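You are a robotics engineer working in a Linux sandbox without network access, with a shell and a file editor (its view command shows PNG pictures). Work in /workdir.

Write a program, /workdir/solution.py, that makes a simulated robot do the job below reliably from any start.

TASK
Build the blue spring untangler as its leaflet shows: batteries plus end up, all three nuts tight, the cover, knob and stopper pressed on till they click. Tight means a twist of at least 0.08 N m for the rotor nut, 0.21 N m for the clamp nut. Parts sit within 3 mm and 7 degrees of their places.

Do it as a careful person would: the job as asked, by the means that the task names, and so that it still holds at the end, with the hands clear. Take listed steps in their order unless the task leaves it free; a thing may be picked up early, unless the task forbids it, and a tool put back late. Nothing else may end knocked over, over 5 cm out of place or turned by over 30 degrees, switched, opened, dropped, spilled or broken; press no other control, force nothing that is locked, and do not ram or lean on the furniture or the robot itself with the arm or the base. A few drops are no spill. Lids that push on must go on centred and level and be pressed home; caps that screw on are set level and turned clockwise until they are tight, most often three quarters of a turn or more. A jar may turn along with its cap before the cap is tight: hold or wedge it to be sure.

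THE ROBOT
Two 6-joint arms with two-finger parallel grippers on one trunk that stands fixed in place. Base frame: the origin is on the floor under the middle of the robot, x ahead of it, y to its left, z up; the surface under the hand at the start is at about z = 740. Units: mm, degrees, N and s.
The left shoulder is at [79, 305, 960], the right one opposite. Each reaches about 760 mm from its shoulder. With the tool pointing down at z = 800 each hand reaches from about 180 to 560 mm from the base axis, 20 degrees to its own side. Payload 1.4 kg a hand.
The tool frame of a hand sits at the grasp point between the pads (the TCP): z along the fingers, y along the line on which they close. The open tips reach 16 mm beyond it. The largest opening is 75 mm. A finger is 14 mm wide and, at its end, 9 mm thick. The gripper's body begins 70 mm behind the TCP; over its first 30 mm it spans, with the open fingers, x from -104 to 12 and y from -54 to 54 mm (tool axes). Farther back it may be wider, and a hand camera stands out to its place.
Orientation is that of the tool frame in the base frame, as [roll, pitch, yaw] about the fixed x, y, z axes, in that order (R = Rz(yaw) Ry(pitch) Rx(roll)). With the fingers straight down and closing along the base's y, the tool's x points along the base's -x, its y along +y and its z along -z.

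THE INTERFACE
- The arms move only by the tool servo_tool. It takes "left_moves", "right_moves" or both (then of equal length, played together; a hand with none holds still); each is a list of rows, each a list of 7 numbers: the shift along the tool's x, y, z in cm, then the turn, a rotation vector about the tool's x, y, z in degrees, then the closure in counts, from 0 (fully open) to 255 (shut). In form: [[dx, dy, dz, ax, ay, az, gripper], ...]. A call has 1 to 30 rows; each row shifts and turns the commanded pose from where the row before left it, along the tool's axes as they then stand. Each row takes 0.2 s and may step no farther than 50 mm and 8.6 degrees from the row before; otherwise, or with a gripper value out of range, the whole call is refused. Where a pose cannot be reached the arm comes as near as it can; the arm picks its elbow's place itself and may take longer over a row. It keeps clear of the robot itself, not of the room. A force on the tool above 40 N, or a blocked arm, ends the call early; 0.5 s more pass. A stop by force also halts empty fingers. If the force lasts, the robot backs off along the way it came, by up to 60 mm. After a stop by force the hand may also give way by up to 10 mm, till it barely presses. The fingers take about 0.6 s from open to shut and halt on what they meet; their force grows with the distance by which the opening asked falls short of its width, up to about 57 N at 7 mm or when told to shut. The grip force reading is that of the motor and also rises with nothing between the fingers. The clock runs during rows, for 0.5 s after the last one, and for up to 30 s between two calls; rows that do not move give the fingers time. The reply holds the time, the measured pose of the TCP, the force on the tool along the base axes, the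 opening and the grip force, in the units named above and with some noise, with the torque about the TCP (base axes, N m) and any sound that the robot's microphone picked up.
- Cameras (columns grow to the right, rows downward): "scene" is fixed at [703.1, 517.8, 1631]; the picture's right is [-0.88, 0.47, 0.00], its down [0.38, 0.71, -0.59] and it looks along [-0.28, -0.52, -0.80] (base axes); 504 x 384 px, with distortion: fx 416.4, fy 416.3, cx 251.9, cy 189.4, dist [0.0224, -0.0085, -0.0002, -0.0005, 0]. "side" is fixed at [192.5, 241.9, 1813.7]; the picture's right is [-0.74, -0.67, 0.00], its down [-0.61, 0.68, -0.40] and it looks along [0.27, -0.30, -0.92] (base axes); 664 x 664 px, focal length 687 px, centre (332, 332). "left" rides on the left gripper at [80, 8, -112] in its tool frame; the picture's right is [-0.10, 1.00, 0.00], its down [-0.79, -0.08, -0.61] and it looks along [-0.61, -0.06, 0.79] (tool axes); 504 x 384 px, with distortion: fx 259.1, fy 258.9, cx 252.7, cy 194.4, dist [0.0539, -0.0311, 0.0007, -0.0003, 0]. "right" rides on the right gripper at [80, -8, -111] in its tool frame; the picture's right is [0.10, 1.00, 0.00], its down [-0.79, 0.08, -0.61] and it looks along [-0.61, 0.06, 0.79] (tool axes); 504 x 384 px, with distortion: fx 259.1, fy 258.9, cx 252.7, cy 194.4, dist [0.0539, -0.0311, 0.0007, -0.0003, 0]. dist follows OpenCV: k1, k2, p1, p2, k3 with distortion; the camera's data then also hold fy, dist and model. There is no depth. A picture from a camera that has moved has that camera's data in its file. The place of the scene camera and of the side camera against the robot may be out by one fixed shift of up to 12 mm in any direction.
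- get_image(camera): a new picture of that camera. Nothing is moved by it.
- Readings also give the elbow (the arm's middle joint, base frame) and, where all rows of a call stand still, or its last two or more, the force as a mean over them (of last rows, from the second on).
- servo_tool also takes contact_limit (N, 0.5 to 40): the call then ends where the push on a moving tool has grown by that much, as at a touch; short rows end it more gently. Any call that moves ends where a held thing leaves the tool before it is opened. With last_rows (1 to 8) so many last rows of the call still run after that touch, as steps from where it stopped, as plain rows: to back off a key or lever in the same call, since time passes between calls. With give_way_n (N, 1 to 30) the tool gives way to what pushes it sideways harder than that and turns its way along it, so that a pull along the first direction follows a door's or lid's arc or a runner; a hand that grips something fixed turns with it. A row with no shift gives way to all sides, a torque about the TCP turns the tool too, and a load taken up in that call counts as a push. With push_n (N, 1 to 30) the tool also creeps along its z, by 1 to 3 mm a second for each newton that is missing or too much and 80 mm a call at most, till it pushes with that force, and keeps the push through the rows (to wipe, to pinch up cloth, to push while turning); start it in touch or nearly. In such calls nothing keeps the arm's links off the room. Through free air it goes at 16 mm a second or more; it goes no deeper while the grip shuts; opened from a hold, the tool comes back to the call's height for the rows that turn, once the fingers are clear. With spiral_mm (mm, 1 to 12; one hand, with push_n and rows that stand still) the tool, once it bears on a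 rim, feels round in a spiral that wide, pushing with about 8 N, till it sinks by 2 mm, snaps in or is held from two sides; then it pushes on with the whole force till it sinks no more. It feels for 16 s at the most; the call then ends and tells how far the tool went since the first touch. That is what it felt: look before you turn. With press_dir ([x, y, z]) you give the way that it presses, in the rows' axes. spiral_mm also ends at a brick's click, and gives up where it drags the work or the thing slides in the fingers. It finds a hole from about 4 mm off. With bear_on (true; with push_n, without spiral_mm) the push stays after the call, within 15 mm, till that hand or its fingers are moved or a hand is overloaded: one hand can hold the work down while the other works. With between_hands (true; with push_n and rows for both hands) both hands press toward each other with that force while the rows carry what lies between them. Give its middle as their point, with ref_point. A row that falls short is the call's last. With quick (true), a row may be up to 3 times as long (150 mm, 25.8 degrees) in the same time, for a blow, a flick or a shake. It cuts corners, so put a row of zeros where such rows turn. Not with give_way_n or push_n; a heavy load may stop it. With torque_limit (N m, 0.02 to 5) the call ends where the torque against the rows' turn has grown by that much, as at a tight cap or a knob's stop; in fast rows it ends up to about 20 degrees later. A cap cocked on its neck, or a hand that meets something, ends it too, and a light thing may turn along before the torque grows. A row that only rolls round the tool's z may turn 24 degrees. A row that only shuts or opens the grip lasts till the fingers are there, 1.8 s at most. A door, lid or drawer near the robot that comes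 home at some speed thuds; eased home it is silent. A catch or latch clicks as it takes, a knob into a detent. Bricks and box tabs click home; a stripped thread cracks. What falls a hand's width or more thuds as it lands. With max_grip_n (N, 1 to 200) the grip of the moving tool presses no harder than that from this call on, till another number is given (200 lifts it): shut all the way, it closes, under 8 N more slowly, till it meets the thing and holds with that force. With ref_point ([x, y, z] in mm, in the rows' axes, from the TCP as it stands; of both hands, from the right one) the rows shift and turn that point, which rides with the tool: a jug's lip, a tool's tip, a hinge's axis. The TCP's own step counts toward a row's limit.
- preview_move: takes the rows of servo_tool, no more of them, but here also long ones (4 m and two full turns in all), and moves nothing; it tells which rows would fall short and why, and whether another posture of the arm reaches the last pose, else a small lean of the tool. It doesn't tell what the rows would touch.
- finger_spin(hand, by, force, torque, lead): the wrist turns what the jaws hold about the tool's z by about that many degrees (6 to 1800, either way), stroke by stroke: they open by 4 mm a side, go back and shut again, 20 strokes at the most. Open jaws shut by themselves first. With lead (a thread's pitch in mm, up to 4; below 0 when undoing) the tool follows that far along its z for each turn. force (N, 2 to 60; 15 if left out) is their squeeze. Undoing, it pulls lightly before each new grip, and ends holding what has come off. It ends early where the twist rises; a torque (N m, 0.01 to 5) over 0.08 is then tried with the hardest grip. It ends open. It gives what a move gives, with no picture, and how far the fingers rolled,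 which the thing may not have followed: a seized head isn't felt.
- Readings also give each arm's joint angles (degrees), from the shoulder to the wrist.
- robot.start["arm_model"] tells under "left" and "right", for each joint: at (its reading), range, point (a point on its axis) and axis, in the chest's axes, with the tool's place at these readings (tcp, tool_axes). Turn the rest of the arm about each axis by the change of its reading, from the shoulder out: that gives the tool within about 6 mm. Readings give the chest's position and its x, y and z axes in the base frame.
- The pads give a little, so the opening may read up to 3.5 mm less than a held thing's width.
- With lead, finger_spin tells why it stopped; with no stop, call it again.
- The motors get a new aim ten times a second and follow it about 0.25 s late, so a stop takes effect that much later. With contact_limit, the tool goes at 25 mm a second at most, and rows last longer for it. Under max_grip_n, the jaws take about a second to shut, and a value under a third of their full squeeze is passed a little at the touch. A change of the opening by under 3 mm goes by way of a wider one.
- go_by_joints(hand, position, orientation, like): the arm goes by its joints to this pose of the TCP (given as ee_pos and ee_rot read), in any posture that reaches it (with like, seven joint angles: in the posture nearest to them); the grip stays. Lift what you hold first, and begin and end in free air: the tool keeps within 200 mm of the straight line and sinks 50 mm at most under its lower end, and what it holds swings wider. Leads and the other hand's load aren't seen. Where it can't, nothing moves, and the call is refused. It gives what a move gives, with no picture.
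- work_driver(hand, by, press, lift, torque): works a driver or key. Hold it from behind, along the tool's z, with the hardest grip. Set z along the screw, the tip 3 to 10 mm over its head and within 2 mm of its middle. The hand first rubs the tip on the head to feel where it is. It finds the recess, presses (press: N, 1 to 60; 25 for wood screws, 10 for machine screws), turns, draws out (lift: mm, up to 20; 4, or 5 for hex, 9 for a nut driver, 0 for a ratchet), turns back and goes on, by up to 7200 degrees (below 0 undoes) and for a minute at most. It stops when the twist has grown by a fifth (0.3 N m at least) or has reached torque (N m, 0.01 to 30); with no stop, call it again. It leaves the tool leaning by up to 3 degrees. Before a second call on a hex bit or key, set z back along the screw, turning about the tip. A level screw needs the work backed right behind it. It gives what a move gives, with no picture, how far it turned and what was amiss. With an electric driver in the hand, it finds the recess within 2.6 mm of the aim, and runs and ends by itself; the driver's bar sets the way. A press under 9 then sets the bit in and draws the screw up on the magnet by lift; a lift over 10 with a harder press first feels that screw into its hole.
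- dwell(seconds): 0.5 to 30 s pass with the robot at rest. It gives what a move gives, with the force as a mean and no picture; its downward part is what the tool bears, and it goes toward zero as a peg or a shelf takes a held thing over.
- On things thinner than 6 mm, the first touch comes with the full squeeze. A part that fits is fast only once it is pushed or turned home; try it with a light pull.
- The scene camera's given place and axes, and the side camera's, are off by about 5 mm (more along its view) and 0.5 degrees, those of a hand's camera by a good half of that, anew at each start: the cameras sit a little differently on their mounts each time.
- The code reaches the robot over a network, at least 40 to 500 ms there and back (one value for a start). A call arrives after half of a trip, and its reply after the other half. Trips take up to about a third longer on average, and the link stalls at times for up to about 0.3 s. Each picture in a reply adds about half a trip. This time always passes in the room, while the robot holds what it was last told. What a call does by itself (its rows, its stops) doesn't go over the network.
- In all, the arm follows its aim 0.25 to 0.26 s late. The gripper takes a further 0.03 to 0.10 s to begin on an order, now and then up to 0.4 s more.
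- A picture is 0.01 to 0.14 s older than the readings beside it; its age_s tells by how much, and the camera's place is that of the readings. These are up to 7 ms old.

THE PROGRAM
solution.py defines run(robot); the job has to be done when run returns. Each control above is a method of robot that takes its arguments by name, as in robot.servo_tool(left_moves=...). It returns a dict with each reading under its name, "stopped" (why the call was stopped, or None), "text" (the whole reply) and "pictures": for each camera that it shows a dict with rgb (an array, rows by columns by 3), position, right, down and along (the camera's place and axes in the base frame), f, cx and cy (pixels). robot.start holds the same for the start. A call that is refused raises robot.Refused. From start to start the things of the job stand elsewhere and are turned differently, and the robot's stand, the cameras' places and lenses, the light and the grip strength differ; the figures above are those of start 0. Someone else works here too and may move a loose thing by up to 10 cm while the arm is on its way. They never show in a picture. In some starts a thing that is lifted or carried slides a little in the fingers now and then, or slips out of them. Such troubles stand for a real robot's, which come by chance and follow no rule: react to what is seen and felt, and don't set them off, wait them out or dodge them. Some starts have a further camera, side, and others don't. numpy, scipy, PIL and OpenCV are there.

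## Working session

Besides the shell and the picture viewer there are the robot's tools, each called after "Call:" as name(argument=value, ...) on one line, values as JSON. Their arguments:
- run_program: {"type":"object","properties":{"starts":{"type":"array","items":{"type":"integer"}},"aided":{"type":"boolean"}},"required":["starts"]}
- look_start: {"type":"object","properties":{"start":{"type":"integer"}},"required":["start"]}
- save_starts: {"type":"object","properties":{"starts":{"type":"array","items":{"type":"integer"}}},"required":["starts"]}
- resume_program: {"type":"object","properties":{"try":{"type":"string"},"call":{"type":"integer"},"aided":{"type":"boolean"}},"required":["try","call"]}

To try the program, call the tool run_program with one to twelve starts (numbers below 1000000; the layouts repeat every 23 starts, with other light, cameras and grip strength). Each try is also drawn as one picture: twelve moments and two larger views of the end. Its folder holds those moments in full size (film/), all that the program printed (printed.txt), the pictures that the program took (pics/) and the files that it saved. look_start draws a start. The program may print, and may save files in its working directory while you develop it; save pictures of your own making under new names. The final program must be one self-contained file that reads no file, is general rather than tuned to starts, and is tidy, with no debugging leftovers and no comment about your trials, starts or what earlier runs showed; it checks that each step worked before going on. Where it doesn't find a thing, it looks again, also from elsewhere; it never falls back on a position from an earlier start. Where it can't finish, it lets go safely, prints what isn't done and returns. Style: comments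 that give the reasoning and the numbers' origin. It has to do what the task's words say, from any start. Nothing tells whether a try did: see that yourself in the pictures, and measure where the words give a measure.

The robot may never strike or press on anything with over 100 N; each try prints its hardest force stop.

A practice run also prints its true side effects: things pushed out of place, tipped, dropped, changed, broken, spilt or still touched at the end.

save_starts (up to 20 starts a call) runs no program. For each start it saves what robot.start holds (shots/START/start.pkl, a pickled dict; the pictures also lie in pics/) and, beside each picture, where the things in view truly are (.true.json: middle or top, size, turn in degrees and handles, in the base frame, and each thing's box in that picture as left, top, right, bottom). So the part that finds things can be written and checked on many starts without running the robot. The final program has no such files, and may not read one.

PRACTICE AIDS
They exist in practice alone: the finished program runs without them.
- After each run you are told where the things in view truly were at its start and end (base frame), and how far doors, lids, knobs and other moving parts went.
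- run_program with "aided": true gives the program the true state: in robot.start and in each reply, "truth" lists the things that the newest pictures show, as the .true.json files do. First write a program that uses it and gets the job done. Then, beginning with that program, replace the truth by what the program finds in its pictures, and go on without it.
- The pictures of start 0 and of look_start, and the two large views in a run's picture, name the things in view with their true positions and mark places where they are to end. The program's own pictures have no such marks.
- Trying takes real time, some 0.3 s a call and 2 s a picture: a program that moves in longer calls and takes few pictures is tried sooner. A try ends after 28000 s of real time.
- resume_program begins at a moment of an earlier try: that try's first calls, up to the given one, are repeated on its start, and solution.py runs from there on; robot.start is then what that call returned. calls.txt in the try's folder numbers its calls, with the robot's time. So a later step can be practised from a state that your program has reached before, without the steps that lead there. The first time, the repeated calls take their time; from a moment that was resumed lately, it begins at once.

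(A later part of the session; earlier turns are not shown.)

```bash
cd /workdir; grep -v "settle\|travel\|park" runs/025_start203/log.txt | cut -c1-190 | head -150
```

```text
  80   258s STEP 1 battery cpu 2
  80   258s do battery
  80   258s  recover
  87   276s     l base ok  sh 0.71 pr 0.62 n 648 d 455 dx [ 1.6 -0.8 -0.6  0.1 -0.1 -1. ] sd [15.2 15.2  1.3  0.3  0.3  2. ]
  87   276s  inspect battery
  89   287s     r base ok  sh 0.72 pr 0.61 n 586 d 319 dx [ 1.9  2.8  0.6  0.3 -0.1  0. ] sd [2.2 2.2 1.1 0.3 0.3 0.5]
  92   300s     l base ok  sh 0.72 pr 0.63 n 755 d 260 dx [-0.8 -1.6  1.4  0.1  0.1 -0.2] sd [1.8 1.7 1.1 0.3 0.3 0.4]
  92   300s   search  
  94   310s      l base ok  sh 0.82 pr 0.75 n 666 d 308 dx [ 1.8  0.9  1.7 -0.1 -0.1 -0.1] sd [2.2 1.5 1.  0.3 0.3 0.3]
  97   325s      r base ok  sh 0.78 pr 0.66 n 730 d 272 dx [-0.8 -1.8  0.2 -0.1 -0.1  0.1] sd [1.6 1.3 1.  0.3 0.3 0.3]
  99   333s      r base ok  sh 0.66 pr 0.56 n 869 d 260 dx [ 0.3  0.8 -0.2  0.1 -0.3  0.1] sd [1.2 1.9 1.  0.3 0.3 0.3]
 102   350s      l base ok  sh 0.71 pr 0.65 n 721 d 326 dx [ 0.8 -2.5  0.6 -0.3  0.  -0.3] sd [1.6 1.4 1.1 0.3 0.3 0.3]
 104   355s      r base ok  sh 0.55 pr 0.49 n 357 d 378 dx [-0.3  1.  -1.2 -0.4 -0.1 -0.1] sd [2.  1.8 1.3 0.3 0.3 0.3]
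 107   368s      l base ok  sh 0.72 pr 0.63 n 771 d 259 dx [ 0.9  0.   1.1 -0.  -0.2  0.2] sd [1.7 1.6 0.9 0.3 0.3 0.3]
 110   381s      r base ok  sh 0.59 pr 0.53 n 365 d 368 dx [-0.4  0.7 -0.5 -0.3 -0.1 -0. ] sd [1.7 1.6 1.3 0.3 0.3 0.3]
 112   388s      l base ok  sh 0.59 pr 0.50 n 785 d 335 dx [ 0.6 -1.5  0.2  0.1 -0.  -0.3] sd [1.7 1.2 1.2 0.3 0.3 0.3]
 115   403s      r base ok  sh 0.69 pr 0.58 n 853 d 278 dx [ 1.1 -1.8  1.5 -0.3 -0.2 -0. ] sd [2.1 1.4 1.1 0.3 0.3 0.3]
 115   403s      prove battery 0.61 [-38.9 356.7   0. ] lean 3.5 yaw 0.4 | err [-5.5 -8.6 12. ] true tilt 90 yaw -122
 115   403s  plan battery battery battery left cost 6 -2/46>-32/46 open 41/41 tcp [-6.6 -2.4 52. ] final True cpu 60
 115   403s  take battery 
 118   414s     l part BAD sh 0.18 pr 0.18 n 196 d 185 dx [ 0.4  0.7  0.1 -0.  -0.   0. ] sd [2.9 2.8 1.  0.6 0.6 0.3] -> [-37.6 355.9   0. ] lean 0.0 yaw 0.4 | err [-5.5 -8.6 12. ] true til
 118   414s   SETBACK the battery is not where it was
 118   414s  recover
 123   428s   search  
 125   434s      prove battery 0.84 [-38.2 341.2  12.2] lean 88.8 yaw 153.3 | err [-1.7  1.3 -0.3] true tilt 90 yaw -122
 125   434s  inspect battery
 129   444s     l base ok  sh 0.68 pr 0.60 n 394 d 463 dx [-1.5  1.2 -0.4 -0.2  0.2 -0.1] sd [2.7 1.3 2.3 0.3 0.3 0.3]
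 129   444s     prove battery 0.82 [-38.  342.7  14. ] lean 89.6 yaw 144.1 | err [-1.   2.9  1.2] true tilt 90 yaw -122
 129   444s     prove speed knob 0.85 [-137.4  338.1    0.4] lean 0.3 yaw 1.3 | err [-1.8  2.8  0. ] true tilt 0 yaw 123
 129   444s  plan battery battery battery left cost 13 56/50>11/50 open 52/41 tcp [-9.  0. 28.] final False cpu 76
 129   444s    aside left cost 13 56/50>11/50 open 52/41 tcp [-9.  0. 28.] [-161.4 -136.7   12.6]
 129   444s  shift_aside battery 
 129   444s   take battery 
 132   460s      l part ok  sh 0.84 pr 0.73 n 194 d 134 dx [-1.9  0.2 -2.1 -0.7 -0.   0. ] sd [1.2 3.2 2.8 2.  0.6 0.6] -> [-38.8 341.   13.2] lean 90.0 yaw -152.0 | err [-2.2  1.2  0.2] tru
 134   464s      l part ok  sh 0.85 pr 0.71 n 179 d 121 dx [-0.1 -0.1  0.4 -0.4 -0.1 -0. ] sd [0.7 1.3 1.7 0.6 0.5 0.6] -> [-38.6 341.   13.1] lean 89.9 yaw 72.7 | err [-2.1  1.3  0.2] true 
 137   469s      l part ok  sh 0.82 pr 0.74 n 179 d 117 dx [ 0.3  0.1  0.2 -0.1 -0.  -0. ] sd [0.5 0.9 1.2 0.5 0.4 0.6] -> [-38.5 341.1  13.1] lean 89.9 yaw 67.6 | err [-2.   1.3  0.1] true 
 138   471s    grip 0 w 24.5 force 28.8
 140   475s      l part ok  sh 0.92 pr 0.88 n 123 d 112 dx [-0.2  0.6  0.2  0.6  0.1  0.2] sd [1.8 0.7 1.5 1.  2.  1. ] -> [-55.4 346.6  54.4] lean 90.7 yaw 175.5 | err [-2.4 -0.3  1.1] true
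 140   475s   set_down  41.2
 143   486s      l base ok  sh 0.80 pr 0.73 n 440 d 329 dx [-0.1 -0.7  1.7 -0.  -0.2 -0. ] sd [1.2 2.8 1.3 0.3 0.3 0.3]
 143   486s      l part ok  sh 0.85 pr 0.80 n 117 d 112 dx [-0.1  0.1  0.3  0.2  4.   0.1] sd [1.3 0.3 1.2 0.5 1.6 1. ] -> [-160.7 -137.5   55.3] lean 94.3 yaw -146.7 | err [-1.1 -1.1 -0.5] 
 146   493s    bear   [-161.8 -137.5   14.4] lean 90.2 yaw -119.0 w 24.5 F [0.9, -1.5, -1.3]
 146   493s    let_go 41.2
 148   495s     grip 41 w 41.5 force 0.0
 149   499s  inspect battery
 152   518s     r base ok  sh 0.71 pr 0.60 n 253 d 329 dx [ 0.5  1.8 -0.8 -0.  -0.4  0.2] sd [1.6 1.5 1.2 0.3 0.3 0.3]
 154   527s     r base ok  sh 0.79 pr 0.73 n 516 d 323 dx [-0.8  0.1 -1.1 -0.1 -0.2 -0.1] sd [1.2 1.8 1.3 0.3 0.3 0.3]
 154   527s     prove battery 0.86 [-162.8 -135.8   15. ] lean 90.8 yaw -69.7 | err [-2.9 -0.7  1.7] true tilt 90 yaw -168
 154   527s  plan battery battery battery right cost 1 10/10>-20/10 open 41/41 tcp [-10.   0.  38.] final False cpu 108
 154   527s    aside right cost 1 10/10>-20/10 open 41/41 tcp [-10.   0.  38.] [-222.8  -43.4   12.6]
 154   527s  shift_aside battery 
 154   527s   take battery 
 157   544s      r base ok  sh 0.60 pr 0.52 n 165 d 325 dx [ 1.5  0.9 -0.6 -0.3 -0.2 -0.2] sd [1.6 1.3 1.3 0.3 0.3 0.3]
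 157   544s      r part ok  sh 0.94 pr 0.87 n 159 d 166 dx [-1.7 -1.6 -0.7 -0.5  0.2 -0.1] sd [1.  2.7 2.6 2.  0.5 0.5] -> [-162.2 -137.1   13.3] lean 90.1 yaw -133.8 | err [-2.5 -1.8  0.2] 
 159   548s      r base ok  sh 0.78 pr 0.67 n 98 d 309 dx [-0.1  0.7  0.4  0.2  0.1 -0.1] sd [1.3 1.2 0.9 0.2 0.2 0.2]
 159   548s      r part ok  sh 0.97 pr 0.90 n 180 d 140 dx [-1.  -0.2 -0.5 -0.1  0.3 -0. ] sd [0.7 0.6 0.6 0.5 0.5 0.5] -> [-162.3 -137.5   13.6] lean 90.3 yaw -137.5 | err [-2.7 -2.1  0.5] 
 162   553s      r base ok  sh 1.00 pr 0.87 n 34 d 302 dx [-0.4  0.4  0.1  0.  -0.   0. ] sd [1.7 1.5 0.9 0.2 0.2 0.3]
 162   553s      r part ok  sh 0.97 pr 0.90 n 192 d 127 dx [-0.2 -0.2 -0.5  0.   0.2  0. ] sd [0.6 0.6 0.6 0.3 0.5 0.5] -> [-162.4 -137.7   13.7] lean 90.5 yaw -140.6 | err [-2.8 -2.2  0.5] 
 163   555s    grip 0 w 24.5 force 29.3
 165   558s      r base ok  sh 0.63 pr 0.53 n 144 d 324 dx [ 1.2 -1.  -0.8 -0.2 -0.2 -0.2] sd [1.1 1.1 1.  0.2 0.2 0.2]
 165   558s      r part ok  sh 0.96 pr 0.89 n 165 d 127 dx [ 0.2 -0.5  0.6 -0.6  0.4 -0. ] sd [2.  0.8 1.5 1.  2.  1. ] -> [-164.6 -138.    58.6] lean 91.4 yaw -146.4 | err [-2.1 -2.   0.9] 
 165   558s   set_down  41.2
 167   562s      r base ok  sh 0.75 pr 0.67 n 186 d 333 dx [-0.9 -1.   1.  -0.2 -0.3  0.2] sd [1.1 2.  1.2 0.3 0.3 0.3]
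 167   562s      r part ok  sh 0.95 pr 0.88 n 165 d 127 dx [-0.3  0.  -0.1  0.   0.5 -0. ] sd [1.6 0.3 1.1 0.4 1.8 1. ] -> [-221.4  -42.1   56.3] lean 90.7 yaw -171.4 | err [-0.4  0.9  2. ] 
 169   568s    bear   [-222.8  -41.4   16.7] lean 89.9 yaw 71.2 w 24.5 F [-2.3, -1.6, 1.7]
 169   568s    let_go 41.2
 171   570s     grip 41 w 41.8 force 0.1
 172   574s  inspect battery
 174   584s     r base ok  sh 0.83 pr 0.74 n 259 d 336 dx [ 0.3 -0.5  0.4 -0.1 -0.2 -0.1] sd [1.7 1.5 1.2 0.3 0.3 0.3]
 176   595s     r base ok  sh 0.83 pr 0.73 n 137 d 200 dx [ 0.6 -0.7 -0.   0.1 -0.  -0.1] sd [1.5 1.8 1.3 0.3 0.3 0.3]
 176   595s     prove battery 0.82 [-221.1  -42.3   15.5] lean 91.8 yaw 121.3 | err [ 0.6 -0.7  1.7] true tilt 90 yaw 161
 176   595s  plan battery battery battery left cost 1 -19/10>-94/10 open 41/41 tcp [-10.   0.  38.] final False cpu 144
 176   595s    aside left cost 1 -19/10>-94/10 open 41/41 tcp [-10.   0.  38.] [-203.    73.    12.6]
 176   595s  shift_aside battery 
 176   595s   take battery 
 180   626s      l base ok  sh 0.71 pr 0.65 n 252 d 327 dx [-1.  -0.8  0.5 -0.4 -0.3  0.1] sd [1.  2.  1.2 0.3 0.3 0.3]
 180   626s      l part ok  sh 0.97 pr 0.88 n 168 d 160 dx [-1.4  1.6  0.1  0.8  0.4  0. ] sd [0.9 2.7 2.5 2.  0.5 0.5] -> [-221.   -40.8   13.3] lean 90.2 yaw 170.9 | err [0.5 0.5 0.2] true
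 182   630s      l base ok  sh 0.84 pr 0.76 n 192 d 316 dx [-0.2 -1.6  0.8 -0.2 -0.4 -0.2] sd [0.7 1.5 0.8 0.2 0.2 0.2]
 182   630s      l part ok  sh 0.98 pr 0.88 n 183 d 137 dx [-0.6 -0.2 -0.3 -0.2  0.2 -0. ] sd [0.7 0.6 0.6 0.5 0.5 0.5] -> [-221.1  -41.    13.6] lean 90.3 yaw 173.6 | err [0.4 0.4 0.5] true
 184   633s      l base ok  sh 0.85 pr 0.77 n 152 d 309 dx [ 0.2  0.2 -0.4 -0.1 -0.  -0.2] sd [0.6 1.1 0.7 0.2 0.2 0.2]
 184   633s      l part ok  sh 0.93 pr 0.84 n 195 d 122 dx [-0.5  0.1  0.  -0.1  0.2  0. ] sd [0.6 0.5 0.5 0.3 0.5 0.5] -> [-221.1  -41.2   13.8] lean 90.5 yaw 175.5 | err [0.4 0.3 0.6] true
 185   635s    grip 0 w 24.5 force 29.0
 187   638s      l base ok  sh 0.75 pr 0.65 n 231 d 328 dx [-0.8 -0.3  0.3 -0.  -0.3  0.1] sd [0.8 2.4 0.9 0.2 0.2 0.3]
 187   638s      l part ok  sh 0.94 pr 0.87 n 168 d 122 dx [-0.4 -0.3 -1.1 -0.4  1.2 -0.1] sd [2.  0.8 1.5 1.  2.  1. ] -> [-222.4  -41.1   57.5] lean 92.1 yaw 175.9 | err [ 0.2 -0.1  1.6] t
 187   638s   set_down  41.2
 189   644s      l base ok  sh 0.68 pr 0.63 n 544 d 300 dx [-1.1  0.7 -0.3 -0.   0.5  0.3] sd [1.6 1.4 1.2 0.3 0.3 0.3]
 189   644s      l part ok  sh 0.96 pr 0.90 n 168 d 122 dx [ 0.1  0.   0.1  0.  -0.  -0. ] sd [1.6 0.3 1.1 0.4 1.8 1. ] -> [-202.8   74.6   56.1] lean 89.7 yaw -112.4 | err [0.6 0.5 0.3] tru
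 191   649s    bear   [-202.4   72.9   12.9] lean 89.9 yaw -34.8 w 24.5 F [-0.5, -0.4, 0.7]
 191   649s    let_go 41.2
 193   651s     grip 41 w 41.4 force 0.0
 194   655s  inspect battery
 196   666s     l base ok  sh 0.77 pr 0.71 n 661 d 329 dx [ 1.2 -1.3 -0.1  0.2 -0.1  0. ] sd [1.  2.3 1.2 0.3 0.3 0.3]
 199   685s     r base ok  sh 0.73 pr 0.63 n 391 d 255 dx [-1.8 -2.1  3.1 -0.6 -0.2 -0.1] sd [1.3 1.6 1.3 0.3 0.3 0.3]
 199   685s     prove battery 0.79 [-202.3   73.7   14.4] lean 91.1 yaw 93.5 | err [0.1 0.2 0.9] true tilt 90 yaw 87
 199   685s  plan battery battery battery right cost 5 87/48>-62/-35 open 41/41 tcp [-6.  0. 46.] final False cpu 173
 199   685s    aside right cost 5 87/48>-62/-35 open 41/41 tcp [-6.  0. 46.] [-137.4 -124.6    1.4]
 199   685s  shift_aside battery 
 199   685s   take battery 
 202   697s      r base ok  sh 0.84 pr 0.76 n 293 d 187 dx [ 0.4  1.5 -0.1  0.3 -0.1 -0.2] sd [1.5 1.3 1.2 0.3 0.3 0.3]
 202   697s      r part ok  sh 0.81 pr 0.69 n 172 d 202 dx [-1.5 -0.4 -0.2  0.6  0.5 -0.1] sd [0.8 2.7 2.6 2.  0.5 0.5] -> [-202.8   73.8   13.5] lean 90.4 yaw 105.5 | err [-0.6  0.3  0.3] t
 204   701s      r base ok  sh 0.80 pr 0.71 n 366 d 175 dx [ 0.9  0.8 -0.6  0.3 -0.1 -0.2] sd [1.6 1.5 0.9 0.2 0.2 0.3]
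 204   701s      r part ok  sh 0.81 pr 0.68 n 159 d 191 dx [-0.5 -0.5  0.2  0.1 -0.1 -0. ] sd [0.6 0.6 0.9 0.5 0.4 0.5] -> [-203.2   73.1   13.8] lean 90.3 yaw 104.2 | err [-1.1 -0.5  0.6] t
 208   709s      r base ok  sh 0.76 pr 0.66 n 318 d 172 dx [ 0.4  0.1 -0.2  0.2  0.1 -0.4] sd [1.9 1.8 0.8 0.2 0.2 0.3]
 208   709s      r part ok  sh 0.68 pr 0.57 n 144 d 189 dx [ 1.3 -0.6 -0.4 -0.   0.   0.1] sd [0.5 0.5 0.8 0.4 0.3 0.5] -> [-203.7   73.1   13.4] lean 90.3 yaw 103.9 | err [-1.6 -0.5  0.2] t
 209   712s    grip 0 w 24.6 force 28.9
 211   715s      r base ok  sh 0.81 pr 0.74 n 296 d 188 dx [ 1.2 -0.2 -0.   0.2 -0.1 -0.3] sd [1.6 1.6 0.9 0.2 0.2 0.3]
 211   715s      r part ok  sh 0.80 pr 0.74 n 104 d 191 dx [ 2.6 -0.7 -2.5 -0.3 -3.5 -0.2] sd [2.2 0.9 1.5 1.  2.  1. ] -> [-206.3   71.6   50.1] lean 86.3 yaw -83.0 | err [-2.   1.1 -1.2] t
 211   715s   set_down  41.2
 214   725s      r base ok  sh 0.69 pr 0.57 n 564 d 307 dx [-2.4 -0.6  0.   0.2  0.4 -0.1] sd [2.  1.9 1.3 0.3 0.3 0.3]
 214   725s      r part ok  sh 0.82 pr 0.77 n 72 d 192 dx [ 0.3 -0.2 -1.1  0.1 -0.5 -0.1] sd [1.6 0.6 1.4 0.7 1.6 1. ] -> [-134.6 -124.8   44.9] lean 7.6 yaw 140.0 | err [-2.3  0.8 -3.4] tru
 217   733s    bear   [-136.2 -126.1    0.7] lean 7.3 yaw 140.1 w 24.6 F [-1.6, -0.3, -1.3]
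 217   733s    let_go 41.2
 219   735s     grip 41 w 41.3 force 0.1
 220   739s  inspect battery
 223   758s     l base ok  sh 0.61 pr 0.57 n 139 d 278 dx [ 1.9 -2.3  1.7 -0.3 -0.4 -0.2] sd [1.2 1.9 1.3 0.3 0.3 0.3]
 226   774s     r base ok  sh 0.77 pr 0.68 n 453 d 347 dx [-1.4  0.2 -1.8 -0.   0.3  0.1] sd [1.6 1.5 1.2 0.3 0.3 0.3]
 226   774s     prove battery 0.82 [-133.  -127.3    1.3] lean 0.3 yaw -0.8 | err [-0.8  0.4  1.3] true tilt 0 yaw -122
 226   774s  plan battery battery battery left cost 6 -53/35>-42/35 open 41/35 tcp [-3.5  2.  53. ] final True cpu 197
 226   774s  take battery 
 231   791s     l base ok  sh 0.76 pr 0.67 n 406 d 286 dx [ 1.  -0.3  0.7 -0.2  0.1  0.1] sd [1.2 2.5 1.2 0.3 0.3 0.4]
 231   791s     l part ok  sh 0.93 pr 0.87 n 182 d 195 dx [ 0.3  0.2  0.4 -0.1 -0.1  0. ] sd [2.6 2.5 0.8 0.5 0.5 0.1] -> [-132.8 -127.3    0.2] lean 0.1 yaw -0.8 | err [-0.5  0.6  0.2] true
 233   795s     l base ok  sh 0.75 pr 0.67 n 445 d 275 dx [ 0.3 -0.7  0.3 -0.1  0.   0. ] sd [0.7 0.9 0.7 0.2 0.2 0.2]
 233   795s     l part ok  sh 0.94 pr 0.87 n 183 d 178 dx [ 0.1 -0.2  0.   0.  -0.1  0. ] sd [0.6 0.5 0.5 0.3 0.4 0.1] -> [-132.8 -127.2    0.2] lean 0.2 yaw -0.8 | err [-0.5  0.6  0.2] true
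 235   798s     l base ok  sh 0.69 pr 0.62 n 413 d 265 dx [-0.8 -0.   0.2 -0.   0.1  0.1] sd [0.7 2.  0.7 0.2 0.2 0.2]
 235   798s     l part ok  sh 0.94 pr 0.87 n 192 d 164 dx [ 0.4  0.1 -0.1 -0.  -0.   0. ] sd [0.5 0.5 0.4 0.3 0.3 0.1] -> [-132.5 -127.2    0. ] lean 0.2 yaw -0.8 | err [-0.3  0.6  0. ] true
 239   808s   grip 0 w 24.9 force 29.2
 241   811s     l base ok  sh 0.72 pr 0.63 n 423 d 287 dx [ 0.6 -0.1 -0.  -0.2  0.2  0. ] sd [0.9 1.9 0.9 0.2 0.2 0.3]
 241   811s     l part ok  sh 0.94 pr 0.89 n 173 d 166 dx [ 0.5  0.5  0.6  0.5 -0.8 -0. ] sd [2.1 1.5 1.5 1.3 1.8 1. ] -> [-135.8 -125.6   39.7] lean 1.0 yaw -0.9 | err [-1.   0.6  0.7] true
 241   811s  insert battery 
 242   821s   watch  
 243   826s   align  3.0
 244   826s      r base ok  sh 0.84 pr 0.74 n 646 d 257 dx [ 0.5 -0.7 -0.5  0.1  0.1 -0.1] sd [1.7 1.6 1.1 0.3 0.3 0.3]
 244   826s      r part ok  sh 0.96 pr 0.90 n 73 d 309 dx [ 1.9 -0.9 -0.2  0.1  0.2 -0. ] sd [1.9 1.9 1.4 0.9 1.4 1.1] -> [-10.8 100.6  73.3] lean 0.6 yaw 9.9 | err [-0.3 -0.7  0.3] true til
 245   826s      l base ok  sh 0.65 pr 0.58 n 989 d 269 dx [ 0.8 -1.  -0.1  0.1 -0.2  0. ] sd [1.2 1.8 0.8 0.3 0.3 0.3]
 245   826s      l part ok  sh 0.86 pr 0.80 n 170 d 167 dx [-1.   0.5 -0.4  0.4  0.6 -0.1] sd [0.6 0.5 0.5 0.5 0.7 1. ] -> [-10.6 102.1  73.6] lean 1.2 yaw 9.8 | err [0.4 0.7 0.6] true tilt 
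 247   833s   align  1.5
 248   833s      r base ok  sh 0.86 pr 0.75 n 635 d 257 dx [ 0.  -0.1  0.   0.  -0.1  0.1] sd [0.4 0.4 0.3 0.1 0.1 0.1]
 248   833s      r part ok  sh 0.99 pr 0.92 n 80 d 316 dx [-0.3 -0.8 -0.9  0.   0.1 -0. ] sd [0.8 1.7 0.7 0.4 0.5 1. ] -> [-11.3 101.8  49.7] lean 0.1 yaw 9.8 | err [-0.1 -1.4  0.7] true til
 249   833s      l base ok  sh 0.69 pr 0.63 n 966 d 255 dx [ 0.4 -1.1 -0.1 -0.1 -0.2 -0.3] sd [0.7 1.3 0.5 0.2 0.2 0.2]
 249   833s      l part ok  sh 0.81 pr 0.75 n 170 d 167 dx [-0.8  0.4  0.1  0.3  0.4  0. ] sd [0.3 0.3 0.3 0.3 0.4 1. ] -> [-11.2 103.4  49.4] lean 0.7 yaw 10.0 | err [0.2 0.1 0.4] true tilt
 250   838s   bear    [-14.1 103.9  29.3] lean 0.9 yaw 10.4 w 24.8 F [-0.9, 0.4, -1.4]
 251   840s   bear   [-13.  103.    9.7] lean 0.3 yaw 9.9 w 24.8 F [-3.5, 1.8, 0.7]
 251   840s  let_go 35.2
 253   842s   grip 35 w 34.7 force 0.0
 254   847s  confirm battery left
 255   847s     r base ok  sh 0.84 pr 0.75 n 635 d 257 dx [ 0.1 -0.3  0.   0.  -0.   0.1] sd [0.6 0.6 0.2 0.1 0.1 0.2]
 255   847s     r part ok  sh 0.92 pr 0.81 n 62 d 330 dx [ 0.7 -0.6 -0.8  0.   0.2 -0. ] sd [1.5 1.5 2.  2.  2.  0.1] -> [-12.  102.5   9.8] lean 0.3 yaw 9.9 | err [-0.2  0.4 -0.2] true tilt
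 256   847s     l base ok  sh 0.65 pr 0.59 n 760 d 288 dx [-0.3  0.9 -0.1  0.1 -0.1 -0.1] sd [1.2 2.  0.9 0.2 0.2 0.3]
 256   847s     l part ok  sh 0.77 pr 0.70 n 123 d 233 dx [ 0.9  0.5  0.6  0.2 -2.1  0. ] sd [1.2 1.4 0.7 1.4 1.5 0.1] -> [-11.  103.   10.2] lean 1.7 yaw 9.9 | err [-0.1  0.7  0.2] true til
 256   847s finish
```

View /workdir/runs/025_start203/film.png

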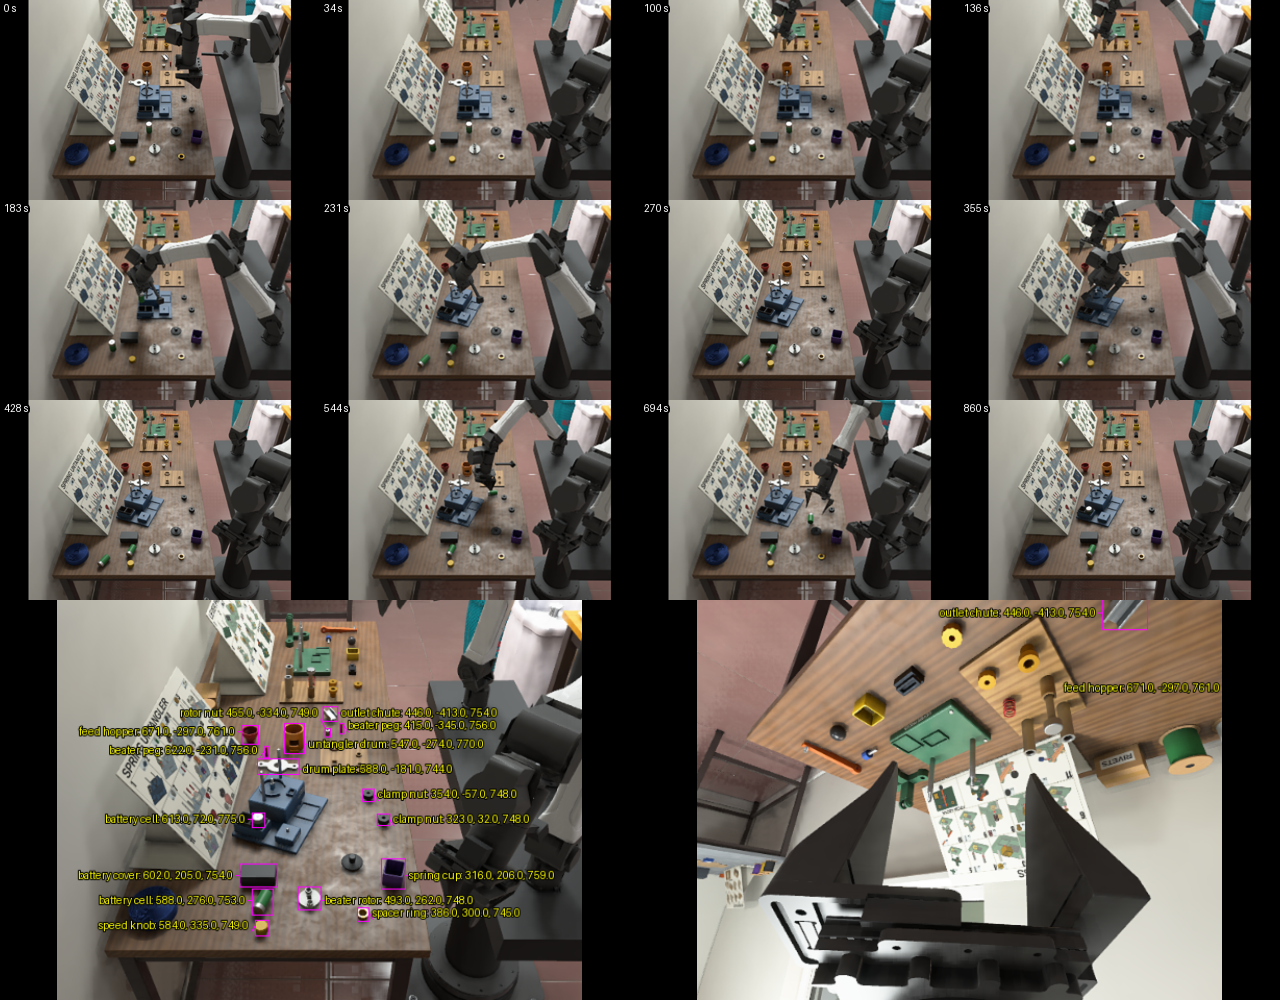

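```bash
cd /workdir && cat build.sh && ls src dev runs | head -120 && wc -l src/*.py && cat dev/cfg.py
```

```text
#!/bin/sh
# ./build.sh [dev files...]
cd /workdir; cat src/*.py "$@" > solution.py; python3 -c "import ast;ast.parse(open('solution.py').read())"
dev:
cfg.py
cfg2.py
cfg3.py
dbg.py
ex1.py
ex2.py
ex3.py
ex4.py
ex5.py
guard.py
hooks.py
kin.py
probe.py
res.py
res2.py
run1.py
run2.py
screw1.py
shape.py
vis.py

runs:
002_start1
004_start0
005_start0
006_start10
006_start14
006_start18
006_start5
007_start0
007_start13
007_start3
008_start2
008_start20
008_start6
008_start8
009_start18
010_start0
010_start18
011_start0
011_start18
011_start7
012_start25
012_start26
012_start33
012_start35
012_start36
012_start37
013_start0
014_start46
014_start48
014_start49
014_start50
014_start52
014_start53
014_start55
014_start56
014_start57
015_start12
015_start14
015_start35
015_start37
015_start58
015_start60
015_start81
015_start83
016_start62
016_start64
016_start69
016_start71
016_start73
016_start75
016_start76
016_start77
016_start78
016_start88
016_start89
017_start100
017_start102
017_start104
017_start105
017_start106
017_start109
017_start113
017_start92
017_start94
017_start98
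017_start99
018_start116
018_start118
018_start120
018_start122
018_start125
018_start127
018_start128
018_start129
018_start132
018_start133
018_start136
019_start136
020_start125
021_start138
021_start140
021_start142
021_start146
021_start147
021_start148
021_start149
021_start153
021_start155
021_start157
021_start160
022_start162
022_start164
022_start166
022_start167
022_start173
022_start174
022_start175
   202 src/1_geometry.py
   270 src/2_shapes.py
   202 src/3_vision.py
   274 src/4_arms.py
   499 src/5_planner.py
   337 src/6_workshop.py
   373 src/7_finding.py
   517 src/8_job.py
  2674 total

LIMIT = 1500
STOP = 2
```

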